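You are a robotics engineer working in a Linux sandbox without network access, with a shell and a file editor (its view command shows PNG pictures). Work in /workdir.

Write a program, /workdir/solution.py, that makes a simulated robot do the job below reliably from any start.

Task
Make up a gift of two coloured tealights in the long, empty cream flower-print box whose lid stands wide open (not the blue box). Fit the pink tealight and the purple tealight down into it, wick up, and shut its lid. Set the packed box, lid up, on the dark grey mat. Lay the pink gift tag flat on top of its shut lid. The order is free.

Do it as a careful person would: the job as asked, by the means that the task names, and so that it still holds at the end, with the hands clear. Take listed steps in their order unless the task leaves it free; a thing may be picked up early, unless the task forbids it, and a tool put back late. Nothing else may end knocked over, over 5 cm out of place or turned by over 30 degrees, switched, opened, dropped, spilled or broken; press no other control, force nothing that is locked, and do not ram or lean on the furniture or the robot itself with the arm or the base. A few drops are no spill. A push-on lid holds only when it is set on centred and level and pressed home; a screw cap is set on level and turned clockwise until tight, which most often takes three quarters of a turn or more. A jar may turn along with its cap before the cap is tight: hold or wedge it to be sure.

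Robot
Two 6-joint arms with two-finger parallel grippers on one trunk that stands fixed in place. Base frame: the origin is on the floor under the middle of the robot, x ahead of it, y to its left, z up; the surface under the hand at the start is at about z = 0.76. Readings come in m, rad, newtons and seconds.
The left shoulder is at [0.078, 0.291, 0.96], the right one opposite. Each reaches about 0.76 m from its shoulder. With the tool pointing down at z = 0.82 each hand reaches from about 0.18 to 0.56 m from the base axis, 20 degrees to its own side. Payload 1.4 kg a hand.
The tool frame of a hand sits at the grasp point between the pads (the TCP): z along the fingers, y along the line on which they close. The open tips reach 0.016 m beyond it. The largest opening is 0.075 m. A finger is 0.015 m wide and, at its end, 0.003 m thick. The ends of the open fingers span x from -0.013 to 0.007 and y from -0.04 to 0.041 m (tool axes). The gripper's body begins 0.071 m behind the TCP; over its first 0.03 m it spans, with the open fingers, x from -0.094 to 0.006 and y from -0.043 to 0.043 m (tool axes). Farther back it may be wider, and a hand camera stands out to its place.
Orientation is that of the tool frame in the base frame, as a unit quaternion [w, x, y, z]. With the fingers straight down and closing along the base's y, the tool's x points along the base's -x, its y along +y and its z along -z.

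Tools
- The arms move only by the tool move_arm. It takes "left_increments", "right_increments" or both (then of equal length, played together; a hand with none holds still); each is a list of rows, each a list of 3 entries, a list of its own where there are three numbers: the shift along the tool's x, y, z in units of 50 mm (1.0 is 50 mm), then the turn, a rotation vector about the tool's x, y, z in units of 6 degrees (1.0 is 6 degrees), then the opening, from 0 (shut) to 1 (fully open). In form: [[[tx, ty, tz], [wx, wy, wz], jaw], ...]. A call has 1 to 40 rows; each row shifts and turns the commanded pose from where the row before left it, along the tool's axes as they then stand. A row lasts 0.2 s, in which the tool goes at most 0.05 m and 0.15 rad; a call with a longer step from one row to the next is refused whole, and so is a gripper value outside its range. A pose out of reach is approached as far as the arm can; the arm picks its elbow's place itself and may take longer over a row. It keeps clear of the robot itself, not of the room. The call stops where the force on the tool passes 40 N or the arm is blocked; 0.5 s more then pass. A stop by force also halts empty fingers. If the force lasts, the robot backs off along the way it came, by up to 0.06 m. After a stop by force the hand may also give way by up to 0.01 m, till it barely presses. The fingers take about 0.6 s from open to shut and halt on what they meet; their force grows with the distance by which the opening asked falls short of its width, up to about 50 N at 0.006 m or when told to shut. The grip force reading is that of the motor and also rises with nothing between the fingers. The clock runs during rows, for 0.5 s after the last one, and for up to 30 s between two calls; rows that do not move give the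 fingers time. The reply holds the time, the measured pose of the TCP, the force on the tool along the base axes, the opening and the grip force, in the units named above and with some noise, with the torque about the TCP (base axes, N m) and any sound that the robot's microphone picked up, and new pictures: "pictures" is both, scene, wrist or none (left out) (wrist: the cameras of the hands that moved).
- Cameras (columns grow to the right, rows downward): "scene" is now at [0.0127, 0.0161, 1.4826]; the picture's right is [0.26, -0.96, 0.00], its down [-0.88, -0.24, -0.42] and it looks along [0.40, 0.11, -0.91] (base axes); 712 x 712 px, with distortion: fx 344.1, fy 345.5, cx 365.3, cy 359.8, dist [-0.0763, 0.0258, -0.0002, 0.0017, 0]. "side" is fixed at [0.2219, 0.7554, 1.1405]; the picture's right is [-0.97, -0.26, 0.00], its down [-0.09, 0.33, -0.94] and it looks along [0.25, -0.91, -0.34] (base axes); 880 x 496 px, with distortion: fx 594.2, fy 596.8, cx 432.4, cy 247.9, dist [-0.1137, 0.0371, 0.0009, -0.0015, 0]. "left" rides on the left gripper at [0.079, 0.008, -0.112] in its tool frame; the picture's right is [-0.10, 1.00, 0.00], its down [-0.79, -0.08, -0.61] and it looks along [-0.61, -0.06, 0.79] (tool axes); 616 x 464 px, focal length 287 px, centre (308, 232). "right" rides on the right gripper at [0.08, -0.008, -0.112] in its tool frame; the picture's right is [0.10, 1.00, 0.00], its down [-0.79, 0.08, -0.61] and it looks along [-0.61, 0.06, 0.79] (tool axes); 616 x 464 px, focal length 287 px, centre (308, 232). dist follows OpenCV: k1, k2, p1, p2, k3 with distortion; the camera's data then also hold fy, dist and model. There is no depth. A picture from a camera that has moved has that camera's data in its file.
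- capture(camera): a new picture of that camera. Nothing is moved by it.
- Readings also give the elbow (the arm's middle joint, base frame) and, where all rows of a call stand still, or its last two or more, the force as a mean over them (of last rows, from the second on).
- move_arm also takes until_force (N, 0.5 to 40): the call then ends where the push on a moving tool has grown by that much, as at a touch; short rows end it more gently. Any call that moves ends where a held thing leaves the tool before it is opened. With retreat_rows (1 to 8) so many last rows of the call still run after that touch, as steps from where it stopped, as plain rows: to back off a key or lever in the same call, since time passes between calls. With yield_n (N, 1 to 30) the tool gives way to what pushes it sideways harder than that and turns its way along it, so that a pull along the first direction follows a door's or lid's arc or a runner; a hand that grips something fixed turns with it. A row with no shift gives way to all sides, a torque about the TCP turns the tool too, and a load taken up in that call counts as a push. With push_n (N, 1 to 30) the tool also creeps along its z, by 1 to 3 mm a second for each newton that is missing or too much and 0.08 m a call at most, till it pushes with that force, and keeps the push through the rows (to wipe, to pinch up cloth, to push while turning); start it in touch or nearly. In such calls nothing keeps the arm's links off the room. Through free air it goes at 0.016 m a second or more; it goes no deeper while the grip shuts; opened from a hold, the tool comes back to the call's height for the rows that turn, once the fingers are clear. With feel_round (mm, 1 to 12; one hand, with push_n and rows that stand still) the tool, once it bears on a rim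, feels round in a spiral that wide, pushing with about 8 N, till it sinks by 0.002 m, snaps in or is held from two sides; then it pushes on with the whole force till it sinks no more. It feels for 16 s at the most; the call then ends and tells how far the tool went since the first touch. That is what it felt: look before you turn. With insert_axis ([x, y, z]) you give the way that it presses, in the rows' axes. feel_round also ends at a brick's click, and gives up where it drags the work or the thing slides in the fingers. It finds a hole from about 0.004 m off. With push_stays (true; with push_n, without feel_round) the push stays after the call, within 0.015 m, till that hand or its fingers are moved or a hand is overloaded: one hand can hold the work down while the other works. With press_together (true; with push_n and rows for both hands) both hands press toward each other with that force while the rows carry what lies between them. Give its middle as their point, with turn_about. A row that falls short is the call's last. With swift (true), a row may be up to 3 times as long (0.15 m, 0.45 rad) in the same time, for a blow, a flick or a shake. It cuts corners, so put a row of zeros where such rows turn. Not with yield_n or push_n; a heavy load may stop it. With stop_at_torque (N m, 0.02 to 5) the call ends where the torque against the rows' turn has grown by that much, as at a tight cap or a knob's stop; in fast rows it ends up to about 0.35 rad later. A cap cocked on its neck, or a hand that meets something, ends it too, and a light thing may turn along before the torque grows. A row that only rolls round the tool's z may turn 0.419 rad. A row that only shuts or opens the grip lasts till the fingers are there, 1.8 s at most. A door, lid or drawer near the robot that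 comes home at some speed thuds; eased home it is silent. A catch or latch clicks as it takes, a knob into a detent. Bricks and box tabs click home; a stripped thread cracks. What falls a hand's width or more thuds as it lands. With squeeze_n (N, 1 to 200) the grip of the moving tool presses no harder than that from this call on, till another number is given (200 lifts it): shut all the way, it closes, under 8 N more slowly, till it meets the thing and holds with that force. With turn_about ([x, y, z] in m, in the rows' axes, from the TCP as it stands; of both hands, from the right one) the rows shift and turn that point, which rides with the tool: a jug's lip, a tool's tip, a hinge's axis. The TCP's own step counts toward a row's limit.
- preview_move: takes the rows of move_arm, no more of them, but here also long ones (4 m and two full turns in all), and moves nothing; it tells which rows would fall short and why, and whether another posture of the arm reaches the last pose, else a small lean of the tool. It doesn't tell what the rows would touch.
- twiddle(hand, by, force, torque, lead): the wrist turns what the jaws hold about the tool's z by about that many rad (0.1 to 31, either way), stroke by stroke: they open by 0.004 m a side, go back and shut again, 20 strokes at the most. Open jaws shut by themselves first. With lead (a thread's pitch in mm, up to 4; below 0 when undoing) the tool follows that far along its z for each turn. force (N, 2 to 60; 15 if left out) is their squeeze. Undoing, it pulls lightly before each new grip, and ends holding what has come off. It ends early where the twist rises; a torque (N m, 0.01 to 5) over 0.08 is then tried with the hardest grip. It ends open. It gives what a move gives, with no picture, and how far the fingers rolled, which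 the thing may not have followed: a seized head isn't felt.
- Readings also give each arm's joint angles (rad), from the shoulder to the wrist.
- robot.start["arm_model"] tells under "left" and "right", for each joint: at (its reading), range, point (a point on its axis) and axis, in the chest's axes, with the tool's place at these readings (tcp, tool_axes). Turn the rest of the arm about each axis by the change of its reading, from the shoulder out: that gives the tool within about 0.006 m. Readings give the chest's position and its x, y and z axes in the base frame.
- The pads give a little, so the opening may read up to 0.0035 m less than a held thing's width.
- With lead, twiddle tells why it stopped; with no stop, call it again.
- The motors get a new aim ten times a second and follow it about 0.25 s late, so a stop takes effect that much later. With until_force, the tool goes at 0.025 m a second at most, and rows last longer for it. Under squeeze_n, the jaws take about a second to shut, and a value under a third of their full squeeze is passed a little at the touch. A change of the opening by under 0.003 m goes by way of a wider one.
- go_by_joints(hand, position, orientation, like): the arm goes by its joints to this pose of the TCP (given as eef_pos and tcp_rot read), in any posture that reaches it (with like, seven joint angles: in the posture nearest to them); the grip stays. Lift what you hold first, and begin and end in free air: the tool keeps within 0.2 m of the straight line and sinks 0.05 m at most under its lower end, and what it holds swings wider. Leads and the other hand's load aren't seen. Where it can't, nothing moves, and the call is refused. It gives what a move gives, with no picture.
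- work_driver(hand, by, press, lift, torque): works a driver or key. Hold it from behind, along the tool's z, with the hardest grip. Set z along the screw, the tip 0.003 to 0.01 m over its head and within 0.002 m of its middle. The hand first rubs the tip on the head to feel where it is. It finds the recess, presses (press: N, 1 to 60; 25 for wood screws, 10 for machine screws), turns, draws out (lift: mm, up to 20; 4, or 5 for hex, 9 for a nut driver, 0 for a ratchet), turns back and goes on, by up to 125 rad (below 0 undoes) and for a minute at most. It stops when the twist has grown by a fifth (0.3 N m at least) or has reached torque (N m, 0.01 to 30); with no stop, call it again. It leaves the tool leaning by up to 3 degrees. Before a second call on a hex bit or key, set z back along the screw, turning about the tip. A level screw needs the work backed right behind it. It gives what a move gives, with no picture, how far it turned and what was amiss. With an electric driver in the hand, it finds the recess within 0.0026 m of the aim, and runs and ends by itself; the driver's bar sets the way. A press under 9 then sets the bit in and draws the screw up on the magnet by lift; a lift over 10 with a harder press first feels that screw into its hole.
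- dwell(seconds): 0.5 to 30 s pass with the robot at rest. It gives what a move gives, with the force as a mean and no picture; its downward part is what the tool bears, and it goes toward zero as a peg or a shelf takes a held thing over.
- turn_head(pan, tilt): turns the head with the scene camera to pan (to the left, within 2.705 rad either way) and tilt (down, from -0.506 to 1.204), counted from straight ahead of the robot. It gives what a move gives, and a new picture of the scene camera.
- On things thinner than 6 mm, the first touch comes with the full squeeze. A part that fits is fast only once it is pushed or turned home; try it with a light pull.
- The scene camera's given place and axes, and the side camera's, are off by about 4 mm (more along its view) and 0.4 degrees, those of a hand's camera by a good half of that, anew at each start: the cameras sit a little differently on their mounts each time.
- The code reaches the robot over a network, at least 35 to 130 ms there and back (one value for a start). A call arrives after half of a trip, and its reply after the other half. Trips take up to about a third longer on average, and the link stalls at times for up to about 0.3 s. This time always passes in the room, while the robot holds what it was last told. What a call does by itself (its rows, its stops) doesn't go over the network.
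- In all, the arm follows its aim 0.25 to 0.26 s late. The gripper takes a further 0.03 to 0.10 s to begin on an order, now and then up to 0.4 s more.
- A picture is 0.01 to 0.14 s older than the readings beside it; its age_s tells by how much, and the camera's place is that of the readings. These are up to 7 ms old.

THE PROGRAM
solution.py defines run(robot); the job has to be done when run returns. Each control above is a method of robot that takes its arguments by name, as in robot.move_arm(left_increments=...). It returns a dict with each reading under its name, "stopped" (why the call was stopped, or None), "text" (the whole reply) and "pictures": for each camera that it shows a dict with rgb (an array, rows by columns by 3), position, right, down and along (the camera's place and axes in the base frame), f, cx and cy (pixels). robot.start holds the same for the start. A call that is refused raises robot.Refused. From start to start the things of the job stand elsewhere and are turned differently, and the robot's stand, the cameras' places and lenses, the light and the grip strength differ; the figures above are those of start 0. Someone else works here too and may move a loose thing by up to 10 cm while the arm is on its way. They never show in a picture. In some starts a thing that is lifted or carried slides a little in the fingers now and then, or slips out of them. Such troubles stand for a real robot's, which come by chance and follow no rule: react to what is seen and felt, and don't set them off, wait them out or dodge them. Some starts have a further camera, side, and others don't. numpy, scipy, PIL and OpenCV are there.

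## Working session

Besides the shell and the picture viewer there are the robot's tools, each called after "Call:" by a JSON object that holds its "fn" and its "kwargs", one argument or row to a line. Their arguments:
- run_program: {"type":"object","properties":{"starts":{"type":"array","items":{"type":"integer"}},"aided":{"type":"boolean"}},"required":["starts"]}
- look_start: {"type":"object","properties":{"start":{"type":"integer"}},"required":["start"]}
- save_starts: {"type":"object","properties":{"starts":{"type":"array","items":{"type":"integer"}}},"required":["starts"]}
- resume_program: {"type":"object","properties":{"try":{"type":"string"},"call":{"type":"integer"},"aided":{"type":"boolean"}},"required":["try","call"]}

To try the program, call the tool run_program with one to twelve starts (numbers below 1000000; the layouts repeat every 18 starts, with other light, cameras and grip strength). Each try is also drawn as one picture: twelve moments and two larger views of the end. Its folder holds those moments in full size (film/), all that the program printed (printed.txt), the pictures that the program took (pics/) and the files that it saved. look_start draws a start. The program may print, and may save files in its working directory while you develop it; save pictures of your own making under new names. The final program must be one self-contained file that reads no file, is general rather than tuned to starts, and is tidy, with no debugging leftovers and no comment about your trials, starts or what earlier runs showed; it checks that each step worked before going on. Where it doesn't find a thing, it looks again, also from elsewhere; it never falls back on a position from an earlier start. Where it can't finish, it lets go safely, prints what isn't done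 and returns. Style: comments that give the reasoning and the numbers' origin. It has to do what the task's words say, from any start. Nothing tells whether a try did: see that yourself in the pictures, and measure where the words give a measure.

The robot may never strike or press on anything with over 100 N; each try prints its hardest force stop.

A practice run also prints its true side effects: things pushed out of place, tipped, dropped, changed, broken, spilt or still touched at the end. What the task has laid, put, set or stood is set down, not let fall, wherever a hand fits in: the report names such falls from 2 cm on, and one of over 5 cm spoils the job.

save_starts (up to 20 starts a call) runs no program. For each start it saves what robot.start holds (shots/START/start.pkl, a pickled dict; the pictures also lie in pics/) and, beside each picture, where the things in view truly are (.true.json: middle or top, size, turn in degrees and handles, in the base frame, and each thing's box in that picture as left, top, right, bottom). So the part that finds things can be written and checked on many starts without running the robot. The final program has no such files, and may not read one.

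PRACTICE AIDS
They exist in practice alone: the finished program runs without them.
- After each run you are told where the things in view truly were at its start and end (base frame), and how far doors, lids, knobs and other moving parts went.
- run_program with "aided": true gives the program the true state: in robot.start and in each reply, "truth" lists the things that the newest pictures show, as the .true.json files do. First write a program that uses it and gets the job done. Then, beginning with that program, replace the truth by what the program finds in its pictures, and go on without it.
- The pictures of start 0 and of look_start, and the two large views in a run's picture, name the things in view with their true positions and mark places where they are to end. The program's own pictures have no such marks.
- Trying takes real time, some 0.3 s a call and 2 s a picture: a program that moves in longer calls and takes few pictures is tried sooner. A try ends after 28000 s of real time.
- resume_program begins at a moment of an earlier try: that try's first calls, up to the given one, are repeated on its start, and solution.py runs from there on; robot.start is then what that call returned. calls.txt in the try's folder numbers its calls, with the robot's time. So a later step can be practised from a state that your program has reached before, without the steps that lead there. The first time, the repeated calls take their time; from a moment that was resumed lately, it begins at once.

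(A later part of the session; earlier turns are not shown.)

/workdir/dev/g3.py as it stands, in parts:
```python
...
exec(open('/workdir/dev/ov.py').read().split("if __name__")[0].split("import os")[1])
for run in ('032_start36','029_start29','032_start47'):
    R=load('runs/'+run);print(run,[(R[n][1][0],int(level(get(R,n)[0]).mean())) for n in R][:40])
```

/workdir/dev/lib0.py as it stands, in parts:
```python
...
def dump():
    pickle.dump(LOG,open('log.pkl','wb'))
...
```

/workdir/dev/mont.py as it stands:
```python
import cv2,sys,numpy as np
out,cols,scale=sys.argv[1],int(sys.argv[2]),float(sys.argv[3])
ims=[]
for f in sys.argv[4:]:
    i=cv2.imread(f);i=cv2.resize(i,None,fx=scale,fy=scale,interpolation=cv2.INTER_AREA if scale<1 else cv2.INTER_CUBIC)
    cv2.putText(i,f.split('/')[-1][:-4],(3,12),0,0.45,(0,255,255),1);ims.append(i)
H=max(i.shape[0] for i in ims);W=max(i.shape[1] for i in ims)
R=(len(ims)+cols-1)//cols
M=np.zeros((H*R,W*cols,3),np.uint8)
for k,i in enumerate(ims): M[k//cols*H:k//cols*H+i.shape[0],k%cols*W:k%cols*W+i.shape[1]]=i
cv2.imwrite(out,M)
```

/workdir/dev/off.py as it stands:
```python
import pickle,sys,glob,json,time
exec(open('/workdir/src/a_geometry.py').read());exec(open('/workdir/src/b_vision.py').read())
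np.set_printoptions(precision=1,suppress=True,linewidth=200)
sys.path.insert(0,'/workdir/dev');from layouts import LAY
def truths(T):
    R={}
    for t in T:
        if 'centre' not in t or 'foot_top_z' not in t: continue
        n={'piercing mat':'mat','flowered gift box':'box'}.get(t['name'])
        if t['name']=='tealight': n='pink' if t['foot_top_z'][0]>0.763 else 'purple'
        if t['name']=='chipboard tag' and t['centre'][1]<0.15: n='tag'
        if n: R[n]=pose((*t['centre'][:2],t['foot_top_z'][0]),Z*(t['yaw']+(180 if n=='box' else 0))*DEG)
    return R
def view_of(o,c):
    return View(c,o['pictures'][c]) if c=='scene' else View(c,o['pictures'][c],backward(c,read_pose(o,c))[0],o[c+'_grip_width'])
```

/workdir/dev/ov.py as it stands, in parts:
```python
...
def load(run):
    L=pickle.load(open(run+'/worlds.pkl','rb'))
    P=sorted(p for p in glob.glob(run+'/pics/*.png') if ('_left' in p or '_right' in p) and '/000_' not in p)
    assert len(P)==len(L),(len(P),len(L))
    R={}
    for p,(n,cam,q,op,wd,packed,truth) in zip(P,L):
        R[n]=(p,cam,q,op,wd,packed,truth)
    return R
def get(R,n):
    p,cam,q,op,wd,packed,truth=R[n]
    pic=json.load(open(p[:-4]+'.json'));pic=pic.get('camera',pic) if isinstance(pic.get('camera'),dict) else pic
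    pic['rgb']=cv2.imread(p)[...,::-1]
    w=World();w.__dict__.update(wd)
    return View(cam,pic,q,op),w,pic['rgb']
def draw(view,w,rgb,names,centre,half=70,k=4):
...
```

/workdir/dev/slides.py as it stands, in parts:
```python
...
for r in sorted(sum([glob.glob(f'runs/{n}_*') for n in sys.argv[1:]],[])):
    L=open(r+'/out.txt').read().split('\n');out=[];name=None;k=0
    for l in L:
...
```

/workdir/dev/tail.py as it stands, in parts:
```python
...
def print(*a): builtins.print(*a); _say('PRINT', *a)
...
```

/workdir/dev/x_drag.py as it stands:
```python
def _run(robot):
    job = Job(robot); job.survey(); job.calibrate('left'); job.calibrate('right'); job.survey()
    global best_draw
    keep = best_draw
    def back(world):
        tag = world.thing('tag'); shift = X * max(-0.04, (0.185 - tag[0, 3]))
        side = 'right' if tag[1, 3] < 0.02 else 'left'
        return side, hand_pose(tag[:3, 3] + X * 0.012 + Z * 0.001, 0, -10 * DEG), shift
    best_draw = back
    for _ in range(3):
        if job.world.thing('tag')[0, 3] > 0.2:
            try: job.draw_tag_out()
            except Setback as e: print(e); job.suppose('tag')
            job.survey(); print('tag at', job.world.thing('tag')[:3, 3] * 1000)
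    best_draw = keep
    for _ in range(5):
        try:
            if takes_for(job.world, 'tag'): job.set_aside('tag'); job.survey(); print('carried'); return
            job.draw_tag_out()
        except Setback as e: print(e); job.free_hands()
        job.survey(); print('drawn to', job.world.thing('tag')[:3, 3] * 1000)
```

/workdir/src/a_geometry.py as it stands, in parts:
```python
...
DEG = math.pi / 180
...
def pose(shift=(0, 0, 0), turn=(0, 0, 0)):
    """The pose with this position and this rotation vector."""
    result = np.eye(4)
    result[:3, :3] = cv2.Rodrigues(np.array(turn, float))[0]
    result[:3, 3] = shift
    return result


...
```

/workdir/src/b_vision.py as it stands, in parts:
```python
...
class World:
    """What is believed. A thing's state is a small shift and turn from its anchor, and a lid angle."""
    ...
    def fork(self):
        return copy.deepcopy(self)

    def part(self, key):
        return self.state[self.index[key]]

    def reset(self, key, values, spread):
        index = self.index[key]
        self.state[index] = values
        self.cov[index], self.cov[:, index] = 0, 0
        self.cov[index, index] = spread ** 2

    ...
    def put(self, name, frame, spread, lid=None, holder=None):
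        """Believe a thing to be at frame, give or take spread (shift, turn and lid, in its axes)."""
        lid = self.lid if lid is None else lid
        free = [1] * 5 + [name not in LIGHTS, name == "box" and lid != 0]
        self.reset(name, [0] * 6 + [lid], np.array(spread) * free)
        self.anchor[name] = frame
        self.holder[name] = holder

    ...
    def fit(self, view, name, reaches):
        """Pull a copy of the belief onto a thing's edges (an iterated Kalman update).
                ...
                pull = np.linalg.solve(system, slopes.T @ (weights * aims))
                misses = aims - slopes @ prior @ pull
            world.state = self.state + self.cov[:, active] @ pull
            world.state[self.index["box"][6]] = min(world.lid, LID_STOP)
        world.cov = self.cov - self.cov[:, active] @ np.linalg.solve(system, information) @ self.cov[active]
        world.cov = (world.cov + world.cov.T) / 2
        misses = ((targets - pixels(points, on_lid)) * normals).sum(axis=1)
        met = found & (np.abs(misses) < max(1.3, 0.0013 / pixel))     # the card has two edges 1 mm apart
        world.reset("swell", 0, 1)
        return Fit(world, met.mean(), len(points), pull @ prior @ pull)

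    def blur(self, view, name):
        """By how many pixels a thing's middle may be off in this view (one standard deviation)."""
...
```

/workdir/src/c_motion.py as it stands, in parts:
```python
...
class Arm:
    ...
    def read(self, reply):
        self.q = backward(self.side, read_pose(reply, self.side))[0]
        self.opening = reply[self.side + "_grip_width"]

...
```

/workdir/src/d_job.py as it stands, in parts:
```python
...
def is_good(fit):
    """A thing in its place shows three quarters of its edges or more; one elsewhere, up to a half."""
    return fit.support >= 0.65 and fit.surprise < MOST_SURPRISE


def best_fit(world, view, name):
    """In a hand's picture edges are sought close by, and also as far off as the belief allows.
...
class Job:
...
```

```bash
cd /workdir && ls runs/046_start308/pics | grep png | tr '\n' ' '; sed -n 25,90p runs/046_start308/calls.txt | cut -c1-220; cat dev/ov6.py
```

```text
000_left.png 000_right.png 000_scene.png 000_side.png 004_scene.png 008_left.png 012_left.png 015_left.png 022_right.png 026_right.png 029_right.png 032_scene.png 035_left.png 037_left.png 044_scene.png 047_left.png 049_left.png 056_scene.png 059_left.png 061_left.png 068_left.png 072_left.png 082_scene.png 086_left.png 089_left.png 092_left.png 098_right.png 101_right.png 104_right.png 106_scene.png 108_left.png 110_left.png 117_left.png 121_left.png 130_scene.png 132_left.png 134_left.png 141_left.png 144_left.png 154_scene.png 156_left.png 158_left.png 165_left.png 168_left.png 25 114.0 s move_arm
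26 114.9 s move_arm
27 116.0 s move_arm
28 116.8 s move_arm
29 118.3 s move_arm
30 119.1 s go_by_joints
31 124.5 s move_arm
32 125.6 s turn_head
33 133.2 s move_arm
34 134.0 s move_arm
35 135.8 s move_arm
36 136.6 s move_arm
37 137.5 s move_arm
38 138.3 s move_arm
39 139.9 s move_arm
40 140.7 s go_by_joints
41 146.2 s move_arm
42 147.2 s turn_head
43 158.5 s move_arm
44 159.3 s move_arm
45 161.1 s move_arm
46 161.8 s move_arm
47 163.1 s move_arm
48 164.1 s move_arm
49 165.6 s move_arm
50 168.0 s move_arm
51 169.6 s move_arm
52 170.4 s move_arm
53 179.2 s move_arm
54 183.5 s move_arm
55 184.3 s move_arm
56 186.5 s move_arm
57 195.1 s move_arm
58 199.4 s move_arm
59 201.8 s move_arm
60 203.6 s move_arm
61 205.3 s move_arm
62 210.3 s move_arm
63 211.4 s turn_head
64 220.6 s move_arm
65 224.0 s move_arm
66 224.7 s move_arm
67 233.7 s move_arm
68 235.5 s move_arm
69 236.3 s move_arm
70 242.5 s move_arm
71 243.3 s move_arm
72 250.0 s move_arm
73 258.6 s move_arm
74 263.7 s move_arm
75 264.5 s move_arm
76 273.5 s move_arm
77 276.3 s move_arm
78 277.0 s move_arm
79 284.7 s move_arm
80 285.4 s move_arm
81 292.8 s move_arm
82 293.9 s turn_head
83 304.4 s move_arm
84 305.3 s move_arm
85 306.9 s move_arm
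86 307.7 s move_arm
87 308.7 s move_arm
88 309.6 s move_arm
89 311.2 s move_arm
90 313.6 s move_arm
# ov6.py name run:call(hand) | run:call:scenefile ... overlay of edge support, auto-cropped
exec(open('/workdir/dev/ov.py').read().split("if __name__")[0])
def scene(p):
    pic=json.load(open(p[:-4]+'.json'));pic['rgb']=cv2.imread(p)[...,::-1];return View('scene',pic),pic['rgb']
name=sys.argv[1];ims=[];S=int(os.environ.get('S',480))
for a in sys.argv[2:]:
    run,n,*sc=a.split(':');R=load('runs/'+run);view,w,rgb=get(R,int(n))
    if sc:
        view,rgb=scene(f'runs/{run}/pics/{sc[0]}_scene.png')
        pl=w.thing(name);w.put(name,pose((*pl[:2,3],0.769),Z*yaw_of(pl)),[0.004,0.004,0.0007,0.005,0.005,0.04,0.1])
        for o in THINGS:
            if w.holder.get(o): w.forget(o)
    f=w.fit(view,name,(3,2,2,1.5) if sc else (6,4,3,2.5));w=f.world
    eye=apply(inverse(w.thing(name)),w.camera(view)[:3,3])
    p,d,l=sample_edges(outline(name,eye,w.lid),0.004)
    px=lambda p:view.project(w.camera(view),apply(w.thing(name),with_lid(p,l,w.lid)))
    h=w.hidden(view,apply(w.thing(name),with_lid(p,l,w.lid)),name)
    here=px(p);t=px(p+d*1e-4)-here;nn=t[:,::-1]*(1,-1)/np.linalg.norm(t,axis=1)[:,None]
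    lo,hi=here[~h].min(0),here[~h].max(0);c=(lo+hi)/2;k=S/((hi-lo).max()*1.15)
    M=np.float32([[k,0,S/2-k*c[0]],[0,k,S/2-k*c[1]]])
    im=cv2.warpAffine(np.ascontiguousarray(rgb[...,::-1]),M,(S,S),flags=cv2.INTER_CUBIC)
    im=np.uint8(255*(im/255.)**0.8)
    g=view.find_edges(name,here,nn,1.5 if sc else 2.5)
    for (u,v),hh,gg in zip(here@M[:,:2].T+M[:,2],h,g):
        if not hh: cv2.circle(im,(int(round(u)),int(round(v))),1 if abs(gg)<(1.3 if sc else 2) else 2,(0,255,0) if abs(gg)<(1.3 if sc else 2) else (0,0,255),-1)
    cv2.putText(im,f"{a} {f.support:.2f} lid {w.lid/DEG:.0f}",(3,14),0,0.5,(0,255,255),1);ims.append(im)
cols=int(os.environ.get('COLS',3))
while len(ims)%cols: ims.append(ims[0]*0)
cv2.imwrite('v/m.png',np.vstack([np.hstack(ims[i:i+cols]) for i in range(0,len(ims),cols)]))
```

```bash
cd /workdir && P=runs/046_start308/pics; python3 dev/mont.py v/m.png 2 1.2 $P/035_left.png $P/037_left.png $P/061_left.png $P/068_left.png
```

```text
(no output)
```

View /workdir/v/m.png

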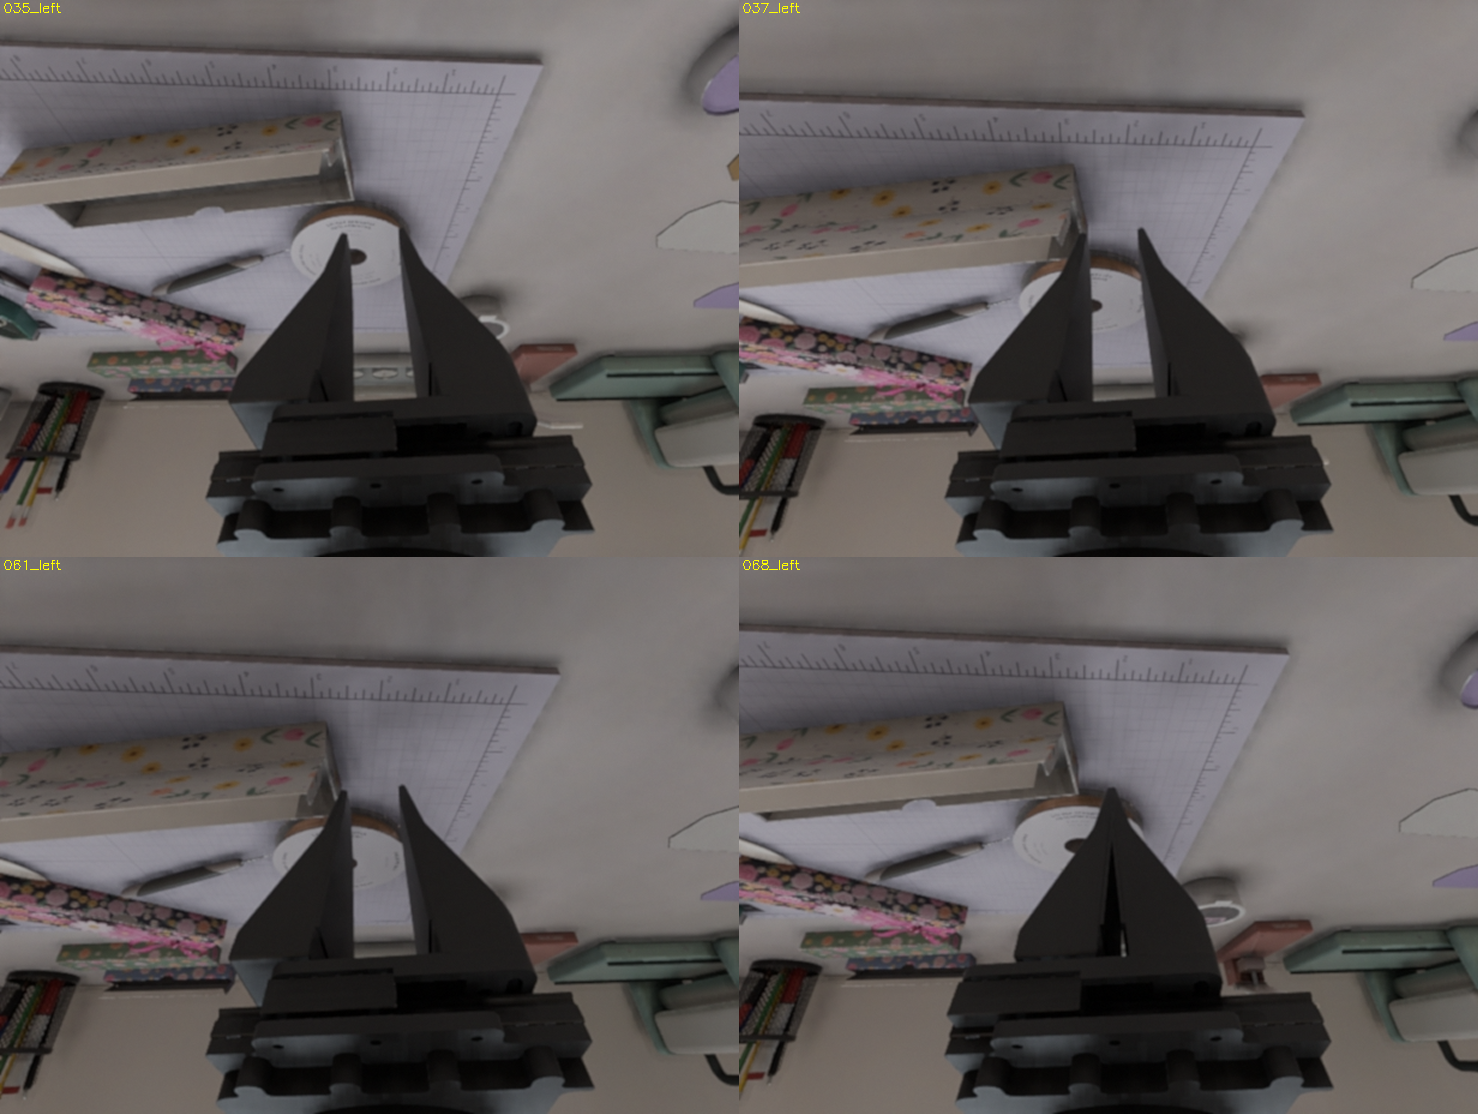

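```bash
cd /workdir && S=700 COLS=2 python3 dev/ov6.py box 046_start308:9 046_start308:11 046_start308:24 046_start308:26; cat dev/ov.py
```

```text
# overlay of the belief on hand views of a run: ov.py run out kind calls...
exec(open('/workdir/dev/off.py').read())
import os
def load(run):
    L=pickle.load(open(run+'/worlds.pkl','rb'))
    P=sorted(p for p in glob.glob(run+'/pics/*.png') if ('_left' in p or '_right' in p) and '/000_' not in p)
    assert len(P)==len(L),(len(P),len(L))
    R={}
    for p,(n,cam,q,op,wd,packed,truth) in zip(P,L):
        R[n]=(p,cam,q,op,wd,packed,truth)
    return R
def get(R,n):
    p,cam,q,op,wd,packed,truth=R[n]
    pic=json.load(open(p[:-4]+'.json'));pic=pic.get('camera',pic) if isinstance(pic.get('camera'),dict) else pic
    pic['rgb']=cv2.imread(p)[...,::-1]
    w=World();w.__dict__.update(wd)
    return View(cam,pic,q,op),w,pic['rgb']
def draw(view,w,rgb,names,centre,half=70,k=4):
    c=np.int32(view.project(w.camera(view),w.thing(centre)[:3,3]+Z*0.008))
    M=np.float32([[k,0,-k*(c[0]-half)+(k-1)/2],[0,k,-k*(c[1]-half)+(k-1)/2]])
    im=cv2.warpAffine(np.ascontiguousarray(rgb[...,::-1]),M,(2*half*k,2*half*k),flags=cv2.INTER_CUBIC)
    im=np.uint8(255*(im/255.)**0.75)
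    for name in names:
        eye=apply(inverse(w.thing(name)),w.camera(view)[:3,3])
        p,d,l=sample_edges(outline(name,eye,w.lid),0.004)
        P=apply(w.thing(name),with_lid(p,l,w.lid));h=w.hidden(view,P,name)
        for (u,v),hh in zip(view.project(w.camera(view),P)@M[:,:2].T+M[:,2],h):
            cv2.circle(im,(int(round(u)),int(round(v))),1,(255,0,0) if hh else (0,255,0),-1)
    return im
if __name__=='__main__':
    R=load(sys.argv[1]);name=sys.argv[3];ims=[]
    half=int(os.environ.get('HALF',50));k=int(os.environ.get('K',3))
    for n in map(int,sys.argv[4:]):
        view,w,rgb=get(R,n);im=draw(view,w,rgb,[name],name,half,k);cv2.putText(im,str(n),(3,14),0,0.5,(0,255,255),1);ims.append(im)
    cols=int(os.environ.get('COLS',4))
    while len(ims)%cols: ims.append(ims[0]*0)
    cv2.imwrite(sys.argv[2],np.vstack([np.hstack(ims[i:i+cols]) for i in range(0,len(ims),cols)]))
```

View /workdir/v/m.png

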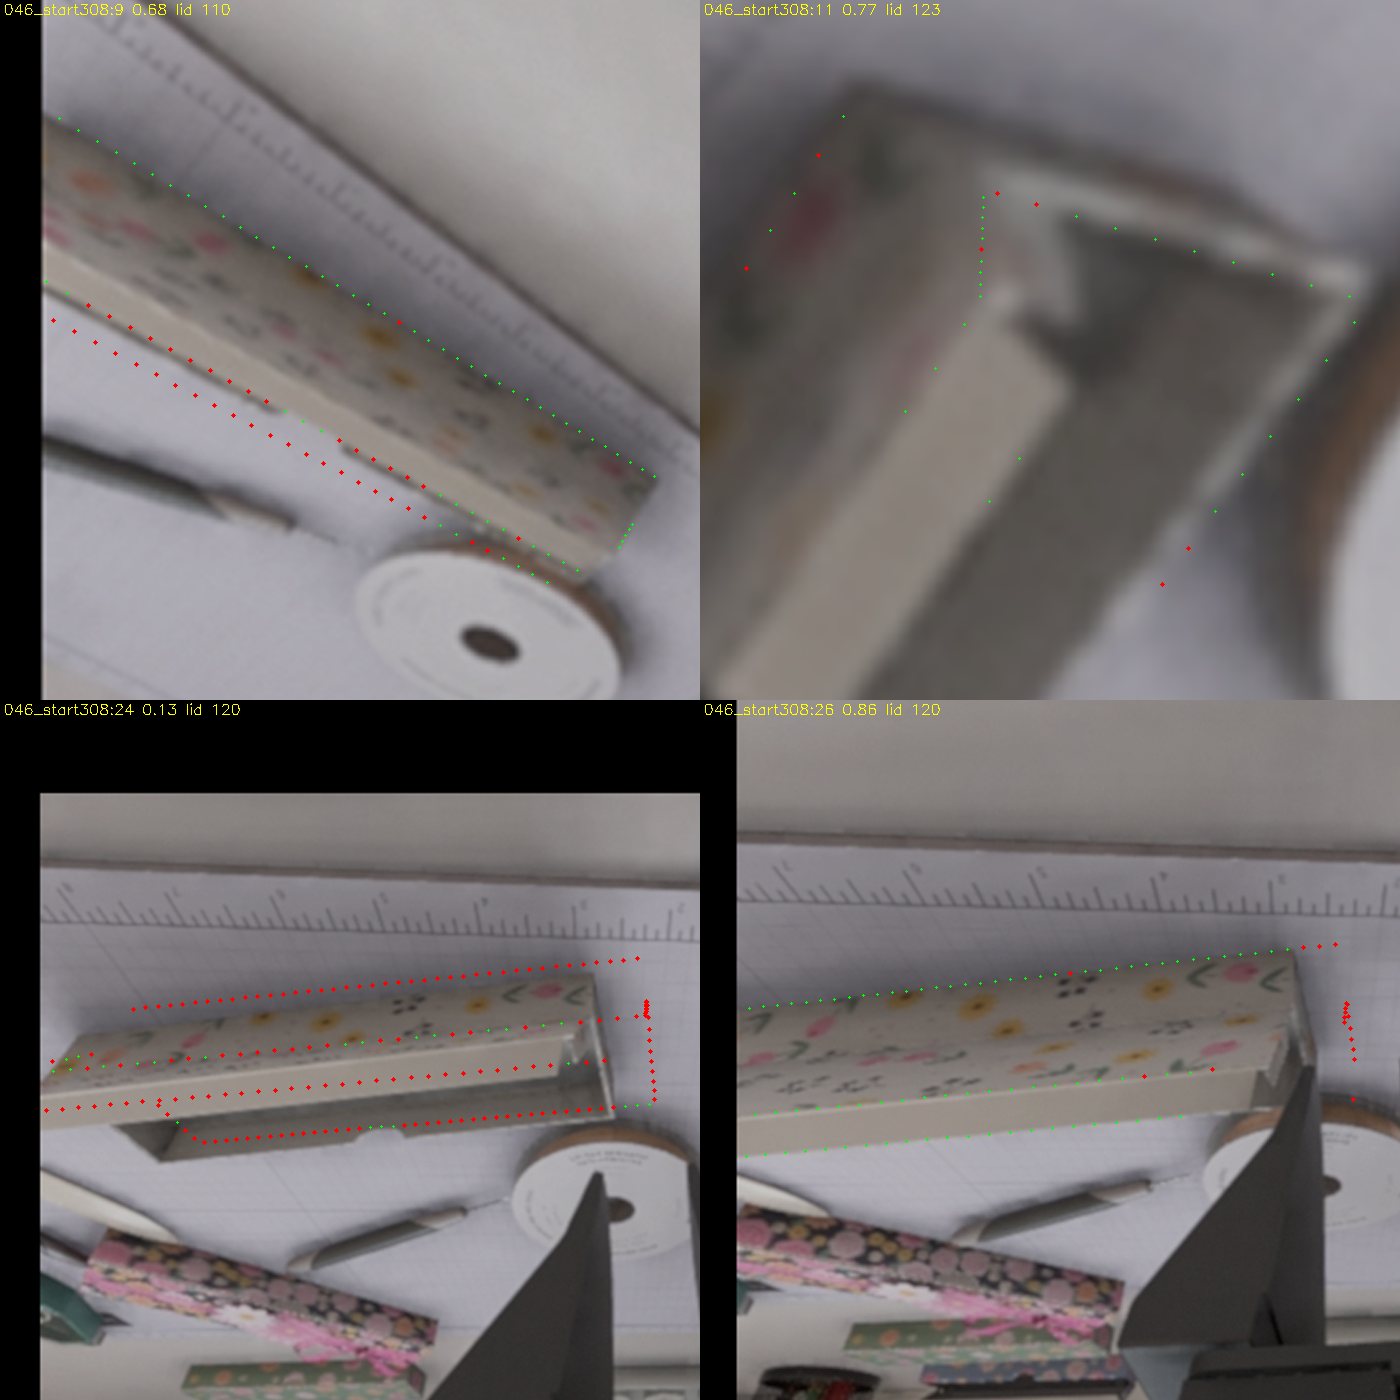

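```bash
cd /workdir && cat dev/off.py; cat > dev/t308.py <<'EOF'
exec(open('/workdir/dev/ov.py').read().split("if __name__")[0])
R=load('runs/046_start308')
ims=[]
for n in (6,9,11):
    view,w,rgb=get(R,n)
    f=best_fit(w,view,'mat');print(n,f.support,f.seen,f.surprise,w.blur(view,'mat'))
    ims.append(draw(view,f.world,rgb,['mat'],'mat',150,2))
cv2.imwrite('v/m.png',np.hstack(ims))
for n in (9,11,24,26):
    view,w,rgb=get(R,n);print(n,w.blur(view,'box'), w.part(('arm','left'))[:6]/DEG, np.sqrt(w.cov.diagonal()[w.index['arm','left']][:6])/DEG, view.q)
EOF
python3 dev/t308.py
```

```text
import pickle,sys,glob,json,time
exec(open('/workdir/src/a_geometry.py').read());exec(open('/workdir/src/b_vision.py').read())
np.set_printoptions(precision=1,suppress=True,linewidth=200)
sys.path.insert(0,'/workdir/dev');from layouts import LAY
def truths(T):
    R={}
    for t in T:
        if 'centre' not in t or 'foot_top_z' not in t: continue
        n={'piercing mat':'mat','flowered gift box':'box'}.get(t['name'])
        if t['name']=='tealight': n='pink' if t['foot_top_z'][0]>0.763 else 'purple'
        if t['name']=='chipboard tag' and t['centre'][1]<0.15: n='tag'
        if n: R[n]=pose((*t['centre'][:2],t['foot_top_z'][0]),Z*(t['yaw']+(180 if n=='box' else 0))*DEG)
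    return R
def view_of(o,c):
    return View(c,o['pictures'][c]) if c=='scene' else View(c,o['pictures'][c],backward(c,read_pose(o,c))[0],o[c+'_grip_width'])Traceback (most recent call last):
  File "/workdir/dev/t308.py", line 6, in <module>
    f=best_fit(w,view,'mat');print(n,f.support,f.seen,f.surprise,w.blur(view,'mat'))
      ^^^^^^^^
NameError: name 'best_fit' is not defined
```

View /workdir/v/m.png

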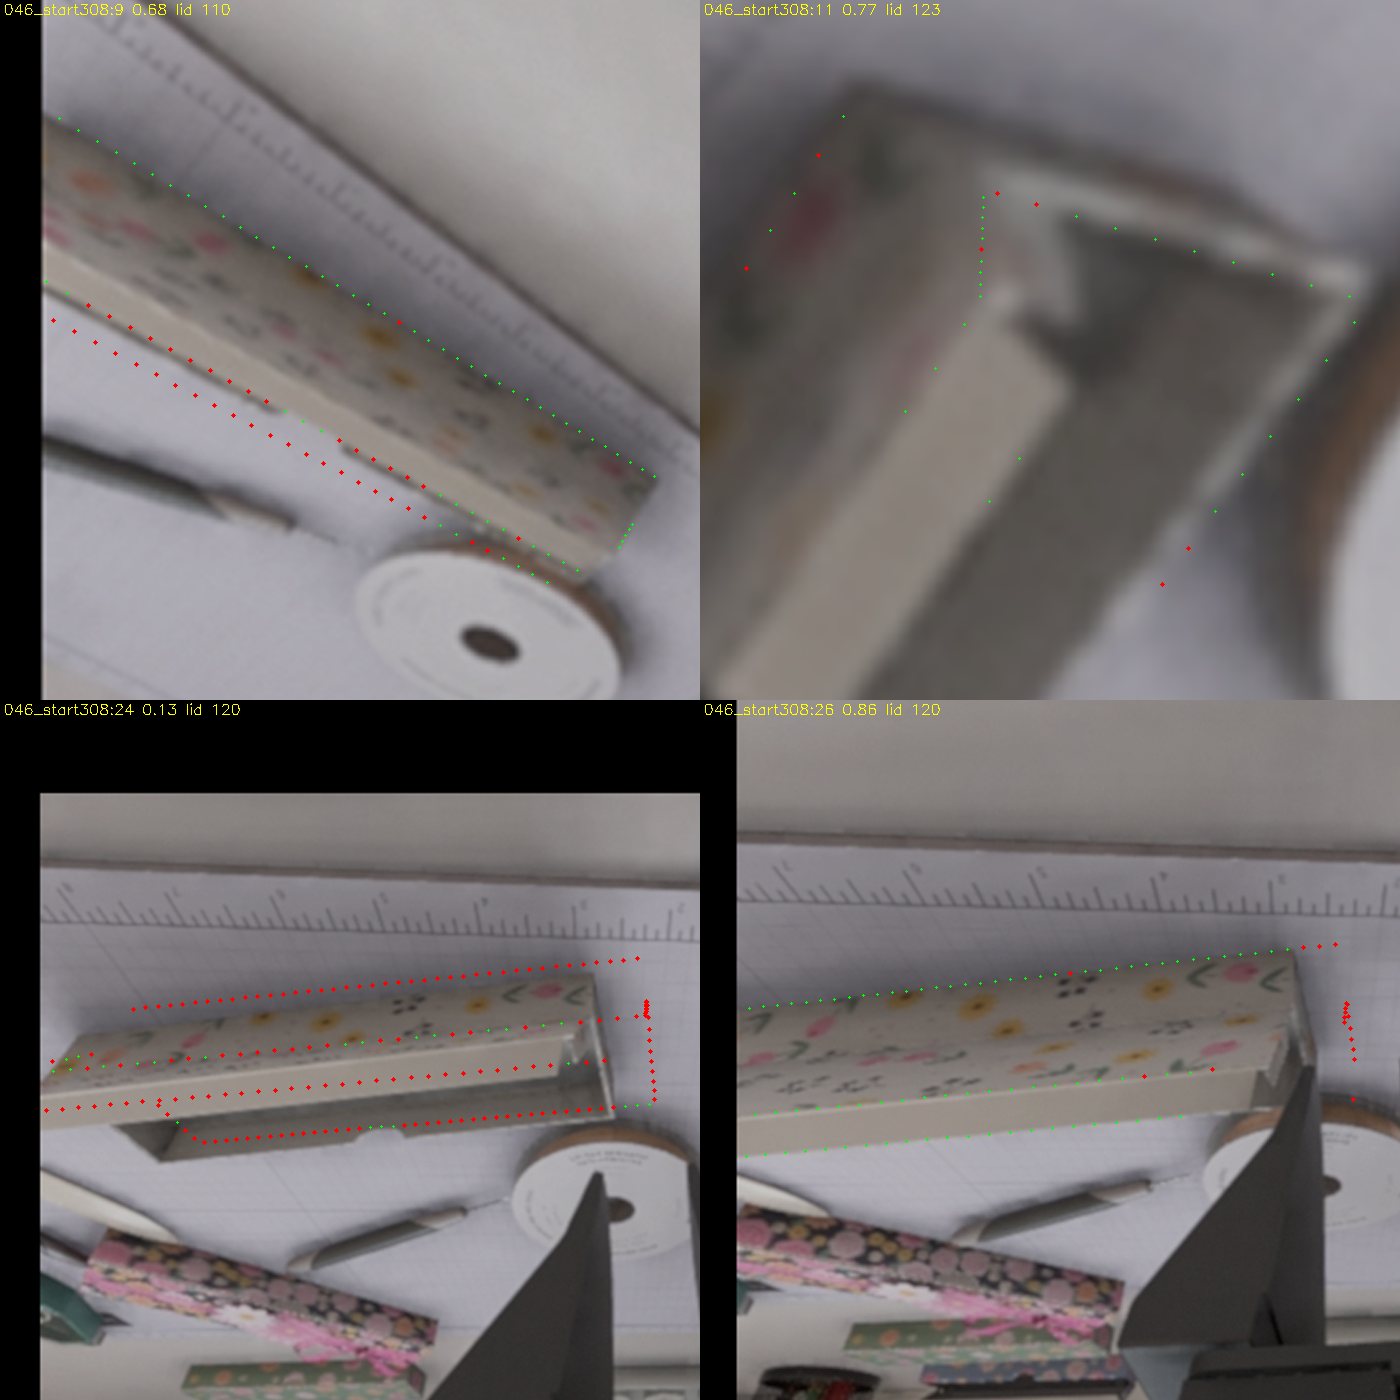

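```bash
cd /workdir && cat > dev/all.py <<'EOF'
exec(open('/workdir/dev/ov.py').read().split("if __name__")[0])
exec(open('/workdir/src/c_motion.py').read());exec(open('/workdir/src/d_job.py').read())
EOF
sed -i "1s#.*#exec(open('/workdir/dev/all.py').read())#" dev/t308.py; python3 dev/t308.py
```

```text
6 0.7326732673267327 101 3.591521290406687 32.459796287433925
9 0.8035714285714286 112 1.26253706649472 8.234831634208758
11 0.8928571428571429 112 3.846066413729141 3.826144481139398
9 8.880981137584072 [-1.6 -0.9 -0.4 -1.6  1.3  0.5] [1.1 1.3 1.2 1.2 0.9 1.1] [-0.5 -0.   1.9  1.3 -0.1 -1.6]
11 4.257253616968996 [-2.1 -1.  -0.3 -2.1  1.4  0. ] [1.  1.2 1.2 1.1 0.8 1. ] [-0.7  0.5  1.4  1.5 -0.1  0.3]
24 12.254947837549878 [-1.3 -0.7 -0.2 -2.5  1.5  0.6] [0.8 1.1 1.  0.9 0.7 0.8] [-0.3  0.9  1.2  0.9 -0.2 -0.5]
26 4.823741344326725 [-1.5 -0.5 -0.2 -2.6  1.3  0.5] [0.6 1.  1.  0.9 0.6 0.5] [-0.3  0.9  1.2  0.8 -0.2 -0.5]
```

```bash
cd /workdir && nproc && cat > dev/mkbench.py <<'EOF'
# collect hand views in which the box was the wanted (lying) thing, with a reference fit
exec(open('/workdir/dev/all.py').read())
import re
B=[]
for run in sorted(glob.glob('runs/02[789]_*')+glob.glob('runs/032_*')+glob.glob('runs/039_*')+glob.glob('runs/046_*')):
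    if '308' in run or run.endswith('032_start36'): continue
    try: R=load(run)
    except Exception as e: print(run,'skip',e); continue
    step=None;steps={}
    for l in open(run+'/out.txt'):
        if l.startswith('=='): step=' '.join(l.split()[1:4]) if l.split()[1] in('take','put') else l.split()[1]
        m=re.match(r'\s+fit (\d+) (left|right) box',l)
        if m: steps[int(m[1])]=step
    for n,s in steps.items():
        if n not in R or s in ('calibrate','survey'): continue
        p,cam,q,op,wd,packed,truth=R[n]
        if len(wd['state'])!=len(World().state): continue
        B.append((run,n,s,wd['holder']['box'],R[n]))
pickle.dump(B,open('dev/bench.pkl','wb'))
import collections
print(len(B),collections.Counter((re.sub('left|right','',b[2]),b[3] is not None) for b in B))
EOF
python3 dev/mkbench.py
```

```text
2
runs/046_start9 skip (35, 34)
758 Counter({('take  box', False): 90, ('put  box', True): 90, ('put  purple', False): 83, ('put  pink', False): 82, ('inspect', False): 82, ('shut_lid', False): 82, ('put  tag', False): 81, ('take  tag', False): 48, ('take  box', True): 45, ('release', False): 40, ('take  purple', False): 19, ('take  pink', False): 16})
```

```bash
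cd /workdir && cat > dev/b1.py <<'EOF'
src=open('/workdir/src/b_vision.py').read().replace('        world.reset("swell", 0, 1)\n','        world.reset("swell", 0, 1); world.dbg=(met,np.abs(directions[:,0])<0.5,on_lid)\n')
exec(open('/workdir/dev/all.py').read()); exec(src)
import re
B=pickle.load(open('dev/bench.pkl','rb'));out=[]
for run,n,s,holder,r in B:
    s=re.sub(' left| right','',s)
    if s in('take tag','take pink','take purple','release'): continue
    view,w,rgb=get({n:r},n)
    if holder:
        j=Job.__new__(Job);j.world=w
        hold=w.hold('box');closing=np.abs(hold[1,:3]);shift=np.array([0.0015,0.0015,0.0025])*(1-closing)+0.0005
        w.put('box',hold,[*shift,*(0.02+0.06*closing),0.1],holder=holder)
    f=best_fit(w,view,'box')
    if not hasattr(f.world,'dbg'): continue
    met,e,l=f.world.dbg;row=[s+(' held' if holder else ''),run,n,f.support,is_good(f),met[~e].mean(),e.sum(),met[e].sum(),(e&l).sum(),met[e&l].sum()]
    for d in (0.012,-0.012,0.025,-0.025):
        w2=f.world.fork();w2.put('box',w2.hold('box')@pose(X*d),[0.001]*3+[0.005]*3+[0.03],holder=holder)
        g=w2.fit(view,'box',(6,4,3,2.5))
        if g.seen>=10: met,e,l=g.world.dbg;row.append((g.support,met[~e].mean(),e.sum(),met[e].sum()))
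    out.append(row)
pickle.dump(out,open('dev/b1.pkl','wb'))
EOF
time python3 dev/b1.py; cat > dev/b1s.py <<'EOF'
import pickle,numpy as np
np.set_printoptions(precision=2,suppress=True,linewidth=200)
O=pickle.load(open('dev/b1.pkl','rb'))
P=(0,5,25,50,75,95,100)
for s in sorted({o[0] for o in O}):
    A=[o for o in O if o[0]==s and o[4]]
    print(s,len(A),'of',sum(o[0]==s for o in O))
    print('  support',np.percentile([o[3] for o in A],P),'n_end',np.percentile([o[6] for o in A],P))
    print('  end met',np.percentile([o[7]/o[6] for o in A if o[6]>=5],P),' lid-end',np.percentile([o[9]/o[8] for o in A if o[8]>=5] or [0],P))
    W=[x for o in A for x in o[10:]]
    print('  slid support',np.percentile([x[0] for x in W],P),'end met',np.percentile([x[3]/x[2] for x in W if x[2]>=5],P))
EOF
python3 dev/b1s.py
```

```text
inspect 82 of 82
  support [0.77 0.81 0.88 0.91 0.94 0.96 0.97] n_end [14. 21. 21. 24. 26. 32. 36.]
  end met [0.48 0.52 0.75 0.9  0.95 0.96 1.  ]  lid-end [0.25 0.32 0.56 0.75 0.83 0.93 1.  ]
  slid support [0.52 0.59 0.66 0.71 0.76 0.81 0.84] end met [0.   0.   0.   0.07 0.18 0.33 0.43]
put box held 89 of 90
  support [0.72 0.75 0.87 0.94 0.97 1.   1.  ] n_end [0.  0.  0.  0.  0.  4.6 5. ]
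  end met [1. 1. 1. 1. 1. 1. 1.]  lid-end [0. 0. 0. 0. 0. 0. 0.]
  slid support [0.52 0.66 0.77 0.84 0.91 0.96 0.99] end met [0.   0.   0.   0.25 0.38 0.6  0.8 ]
put pink 82 of 82
  support [0.66 0.73 0.86 0.9  0.93 0.94 0.95] n_end [12.   19.   21.   23.   26.75 31.   33.  ]
  end met [0.58 0.79 0.92 0.95 0.96 1.   1.  ]  lid-end [0.2  0.27 0.6  0.7  0.87 1.   1.  ]
  slid support [0.38 0.48 0.59 0.65 0.7  0.75 0.95] end met [0.   0.   0.04 0.13 0.21 0.33 0.67]
put purple 81 of 83
  support [0.66 0.74 0.87 0.93 0.94 0.97 1.  ] n_end [ 8. 12. 19. 21. 24. 28. 30.]
  end met [0.25 0.38 0.88 0.94 0.95 1.   1.  ]  lid-end [0.   0.28 0.47 0.68 0.9  1.   1.  ]
  slid support [0.43 0.52 0.63 0.69 0.74 0.87 0.97] end met [0.   0.   0.06 0.15 0.25 0.5  0.9 ]
put tag 70 of 80
  support [0.67 0.71 0.77 0.93 0.97 1.   1.  ] n_end [ 0.    0.    6.25 10.   16.5  20.   28.  ]
  end met [0.29 0.49 0.65 0.84 1.   1.   1.  ]  lid-end [0. 0. 0. 0. 0. 0. 0.]
  slid support [0.23 0.35 0.44 0.64 0.87 0.96 1.  ] end met [0.   0.06 0.16 0.22 0.35 0.5  0.67]
shut_lid 62 of 82
  support [0.65 0.66 0.7  0.79 0.89 0.94 0.97] n_end [ 1.   3.   4.  18.5 29.5 38.  39. ]
  end met [0.61 0.72 0.79 0.87 0.92 0.96 0.97]  lid-end [0.29 0.4  0.66 0.81 0.89 0.95 1.  ]
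  slid support [0.41 0.47 0.54 0.64 0.7  0.83 0.88] end met [0.   0.   0.09 0.18 0.34 0.53 0.71]
take box 90 of 90
  support [0.74 0.82 0.88 0.91 0.93 0.96 0.98] n_end [ 1.    8.45 13.25 19.5  27.   29.   30.  ]
  end met [0.3  0.48 0.73 0.83 0.93 1.   1.  ]  lid-end [0.1  0.32 0.64 0.88 1.   1.   1.  ]
  slid support [0.61 0.68 0.74 0.78 0.82 0.89 0.95] end met [0.   0.   0.13 0.25 0.38 0.55 0.9 ]
take box held 43 of 45
  support [0.66 0.7  0.86 0.94 0.96 1.   1.  ] n_end [0. 0. 0. 0. 0. 4. 5.]
  end met [1. 1. 1. 1. 1. 1. 1.]  lid-end [0. 0. 0. 0. 0. 0. 0.]
  slid support [0.52 0.64 0.76 0.82 0.9  0.97 1.  ] end met [0.   0.   0.08 0.29 0.38 0.53 1.  ]
real	3m48.168s
user	3m42.708s
sys	0m1.842s
```

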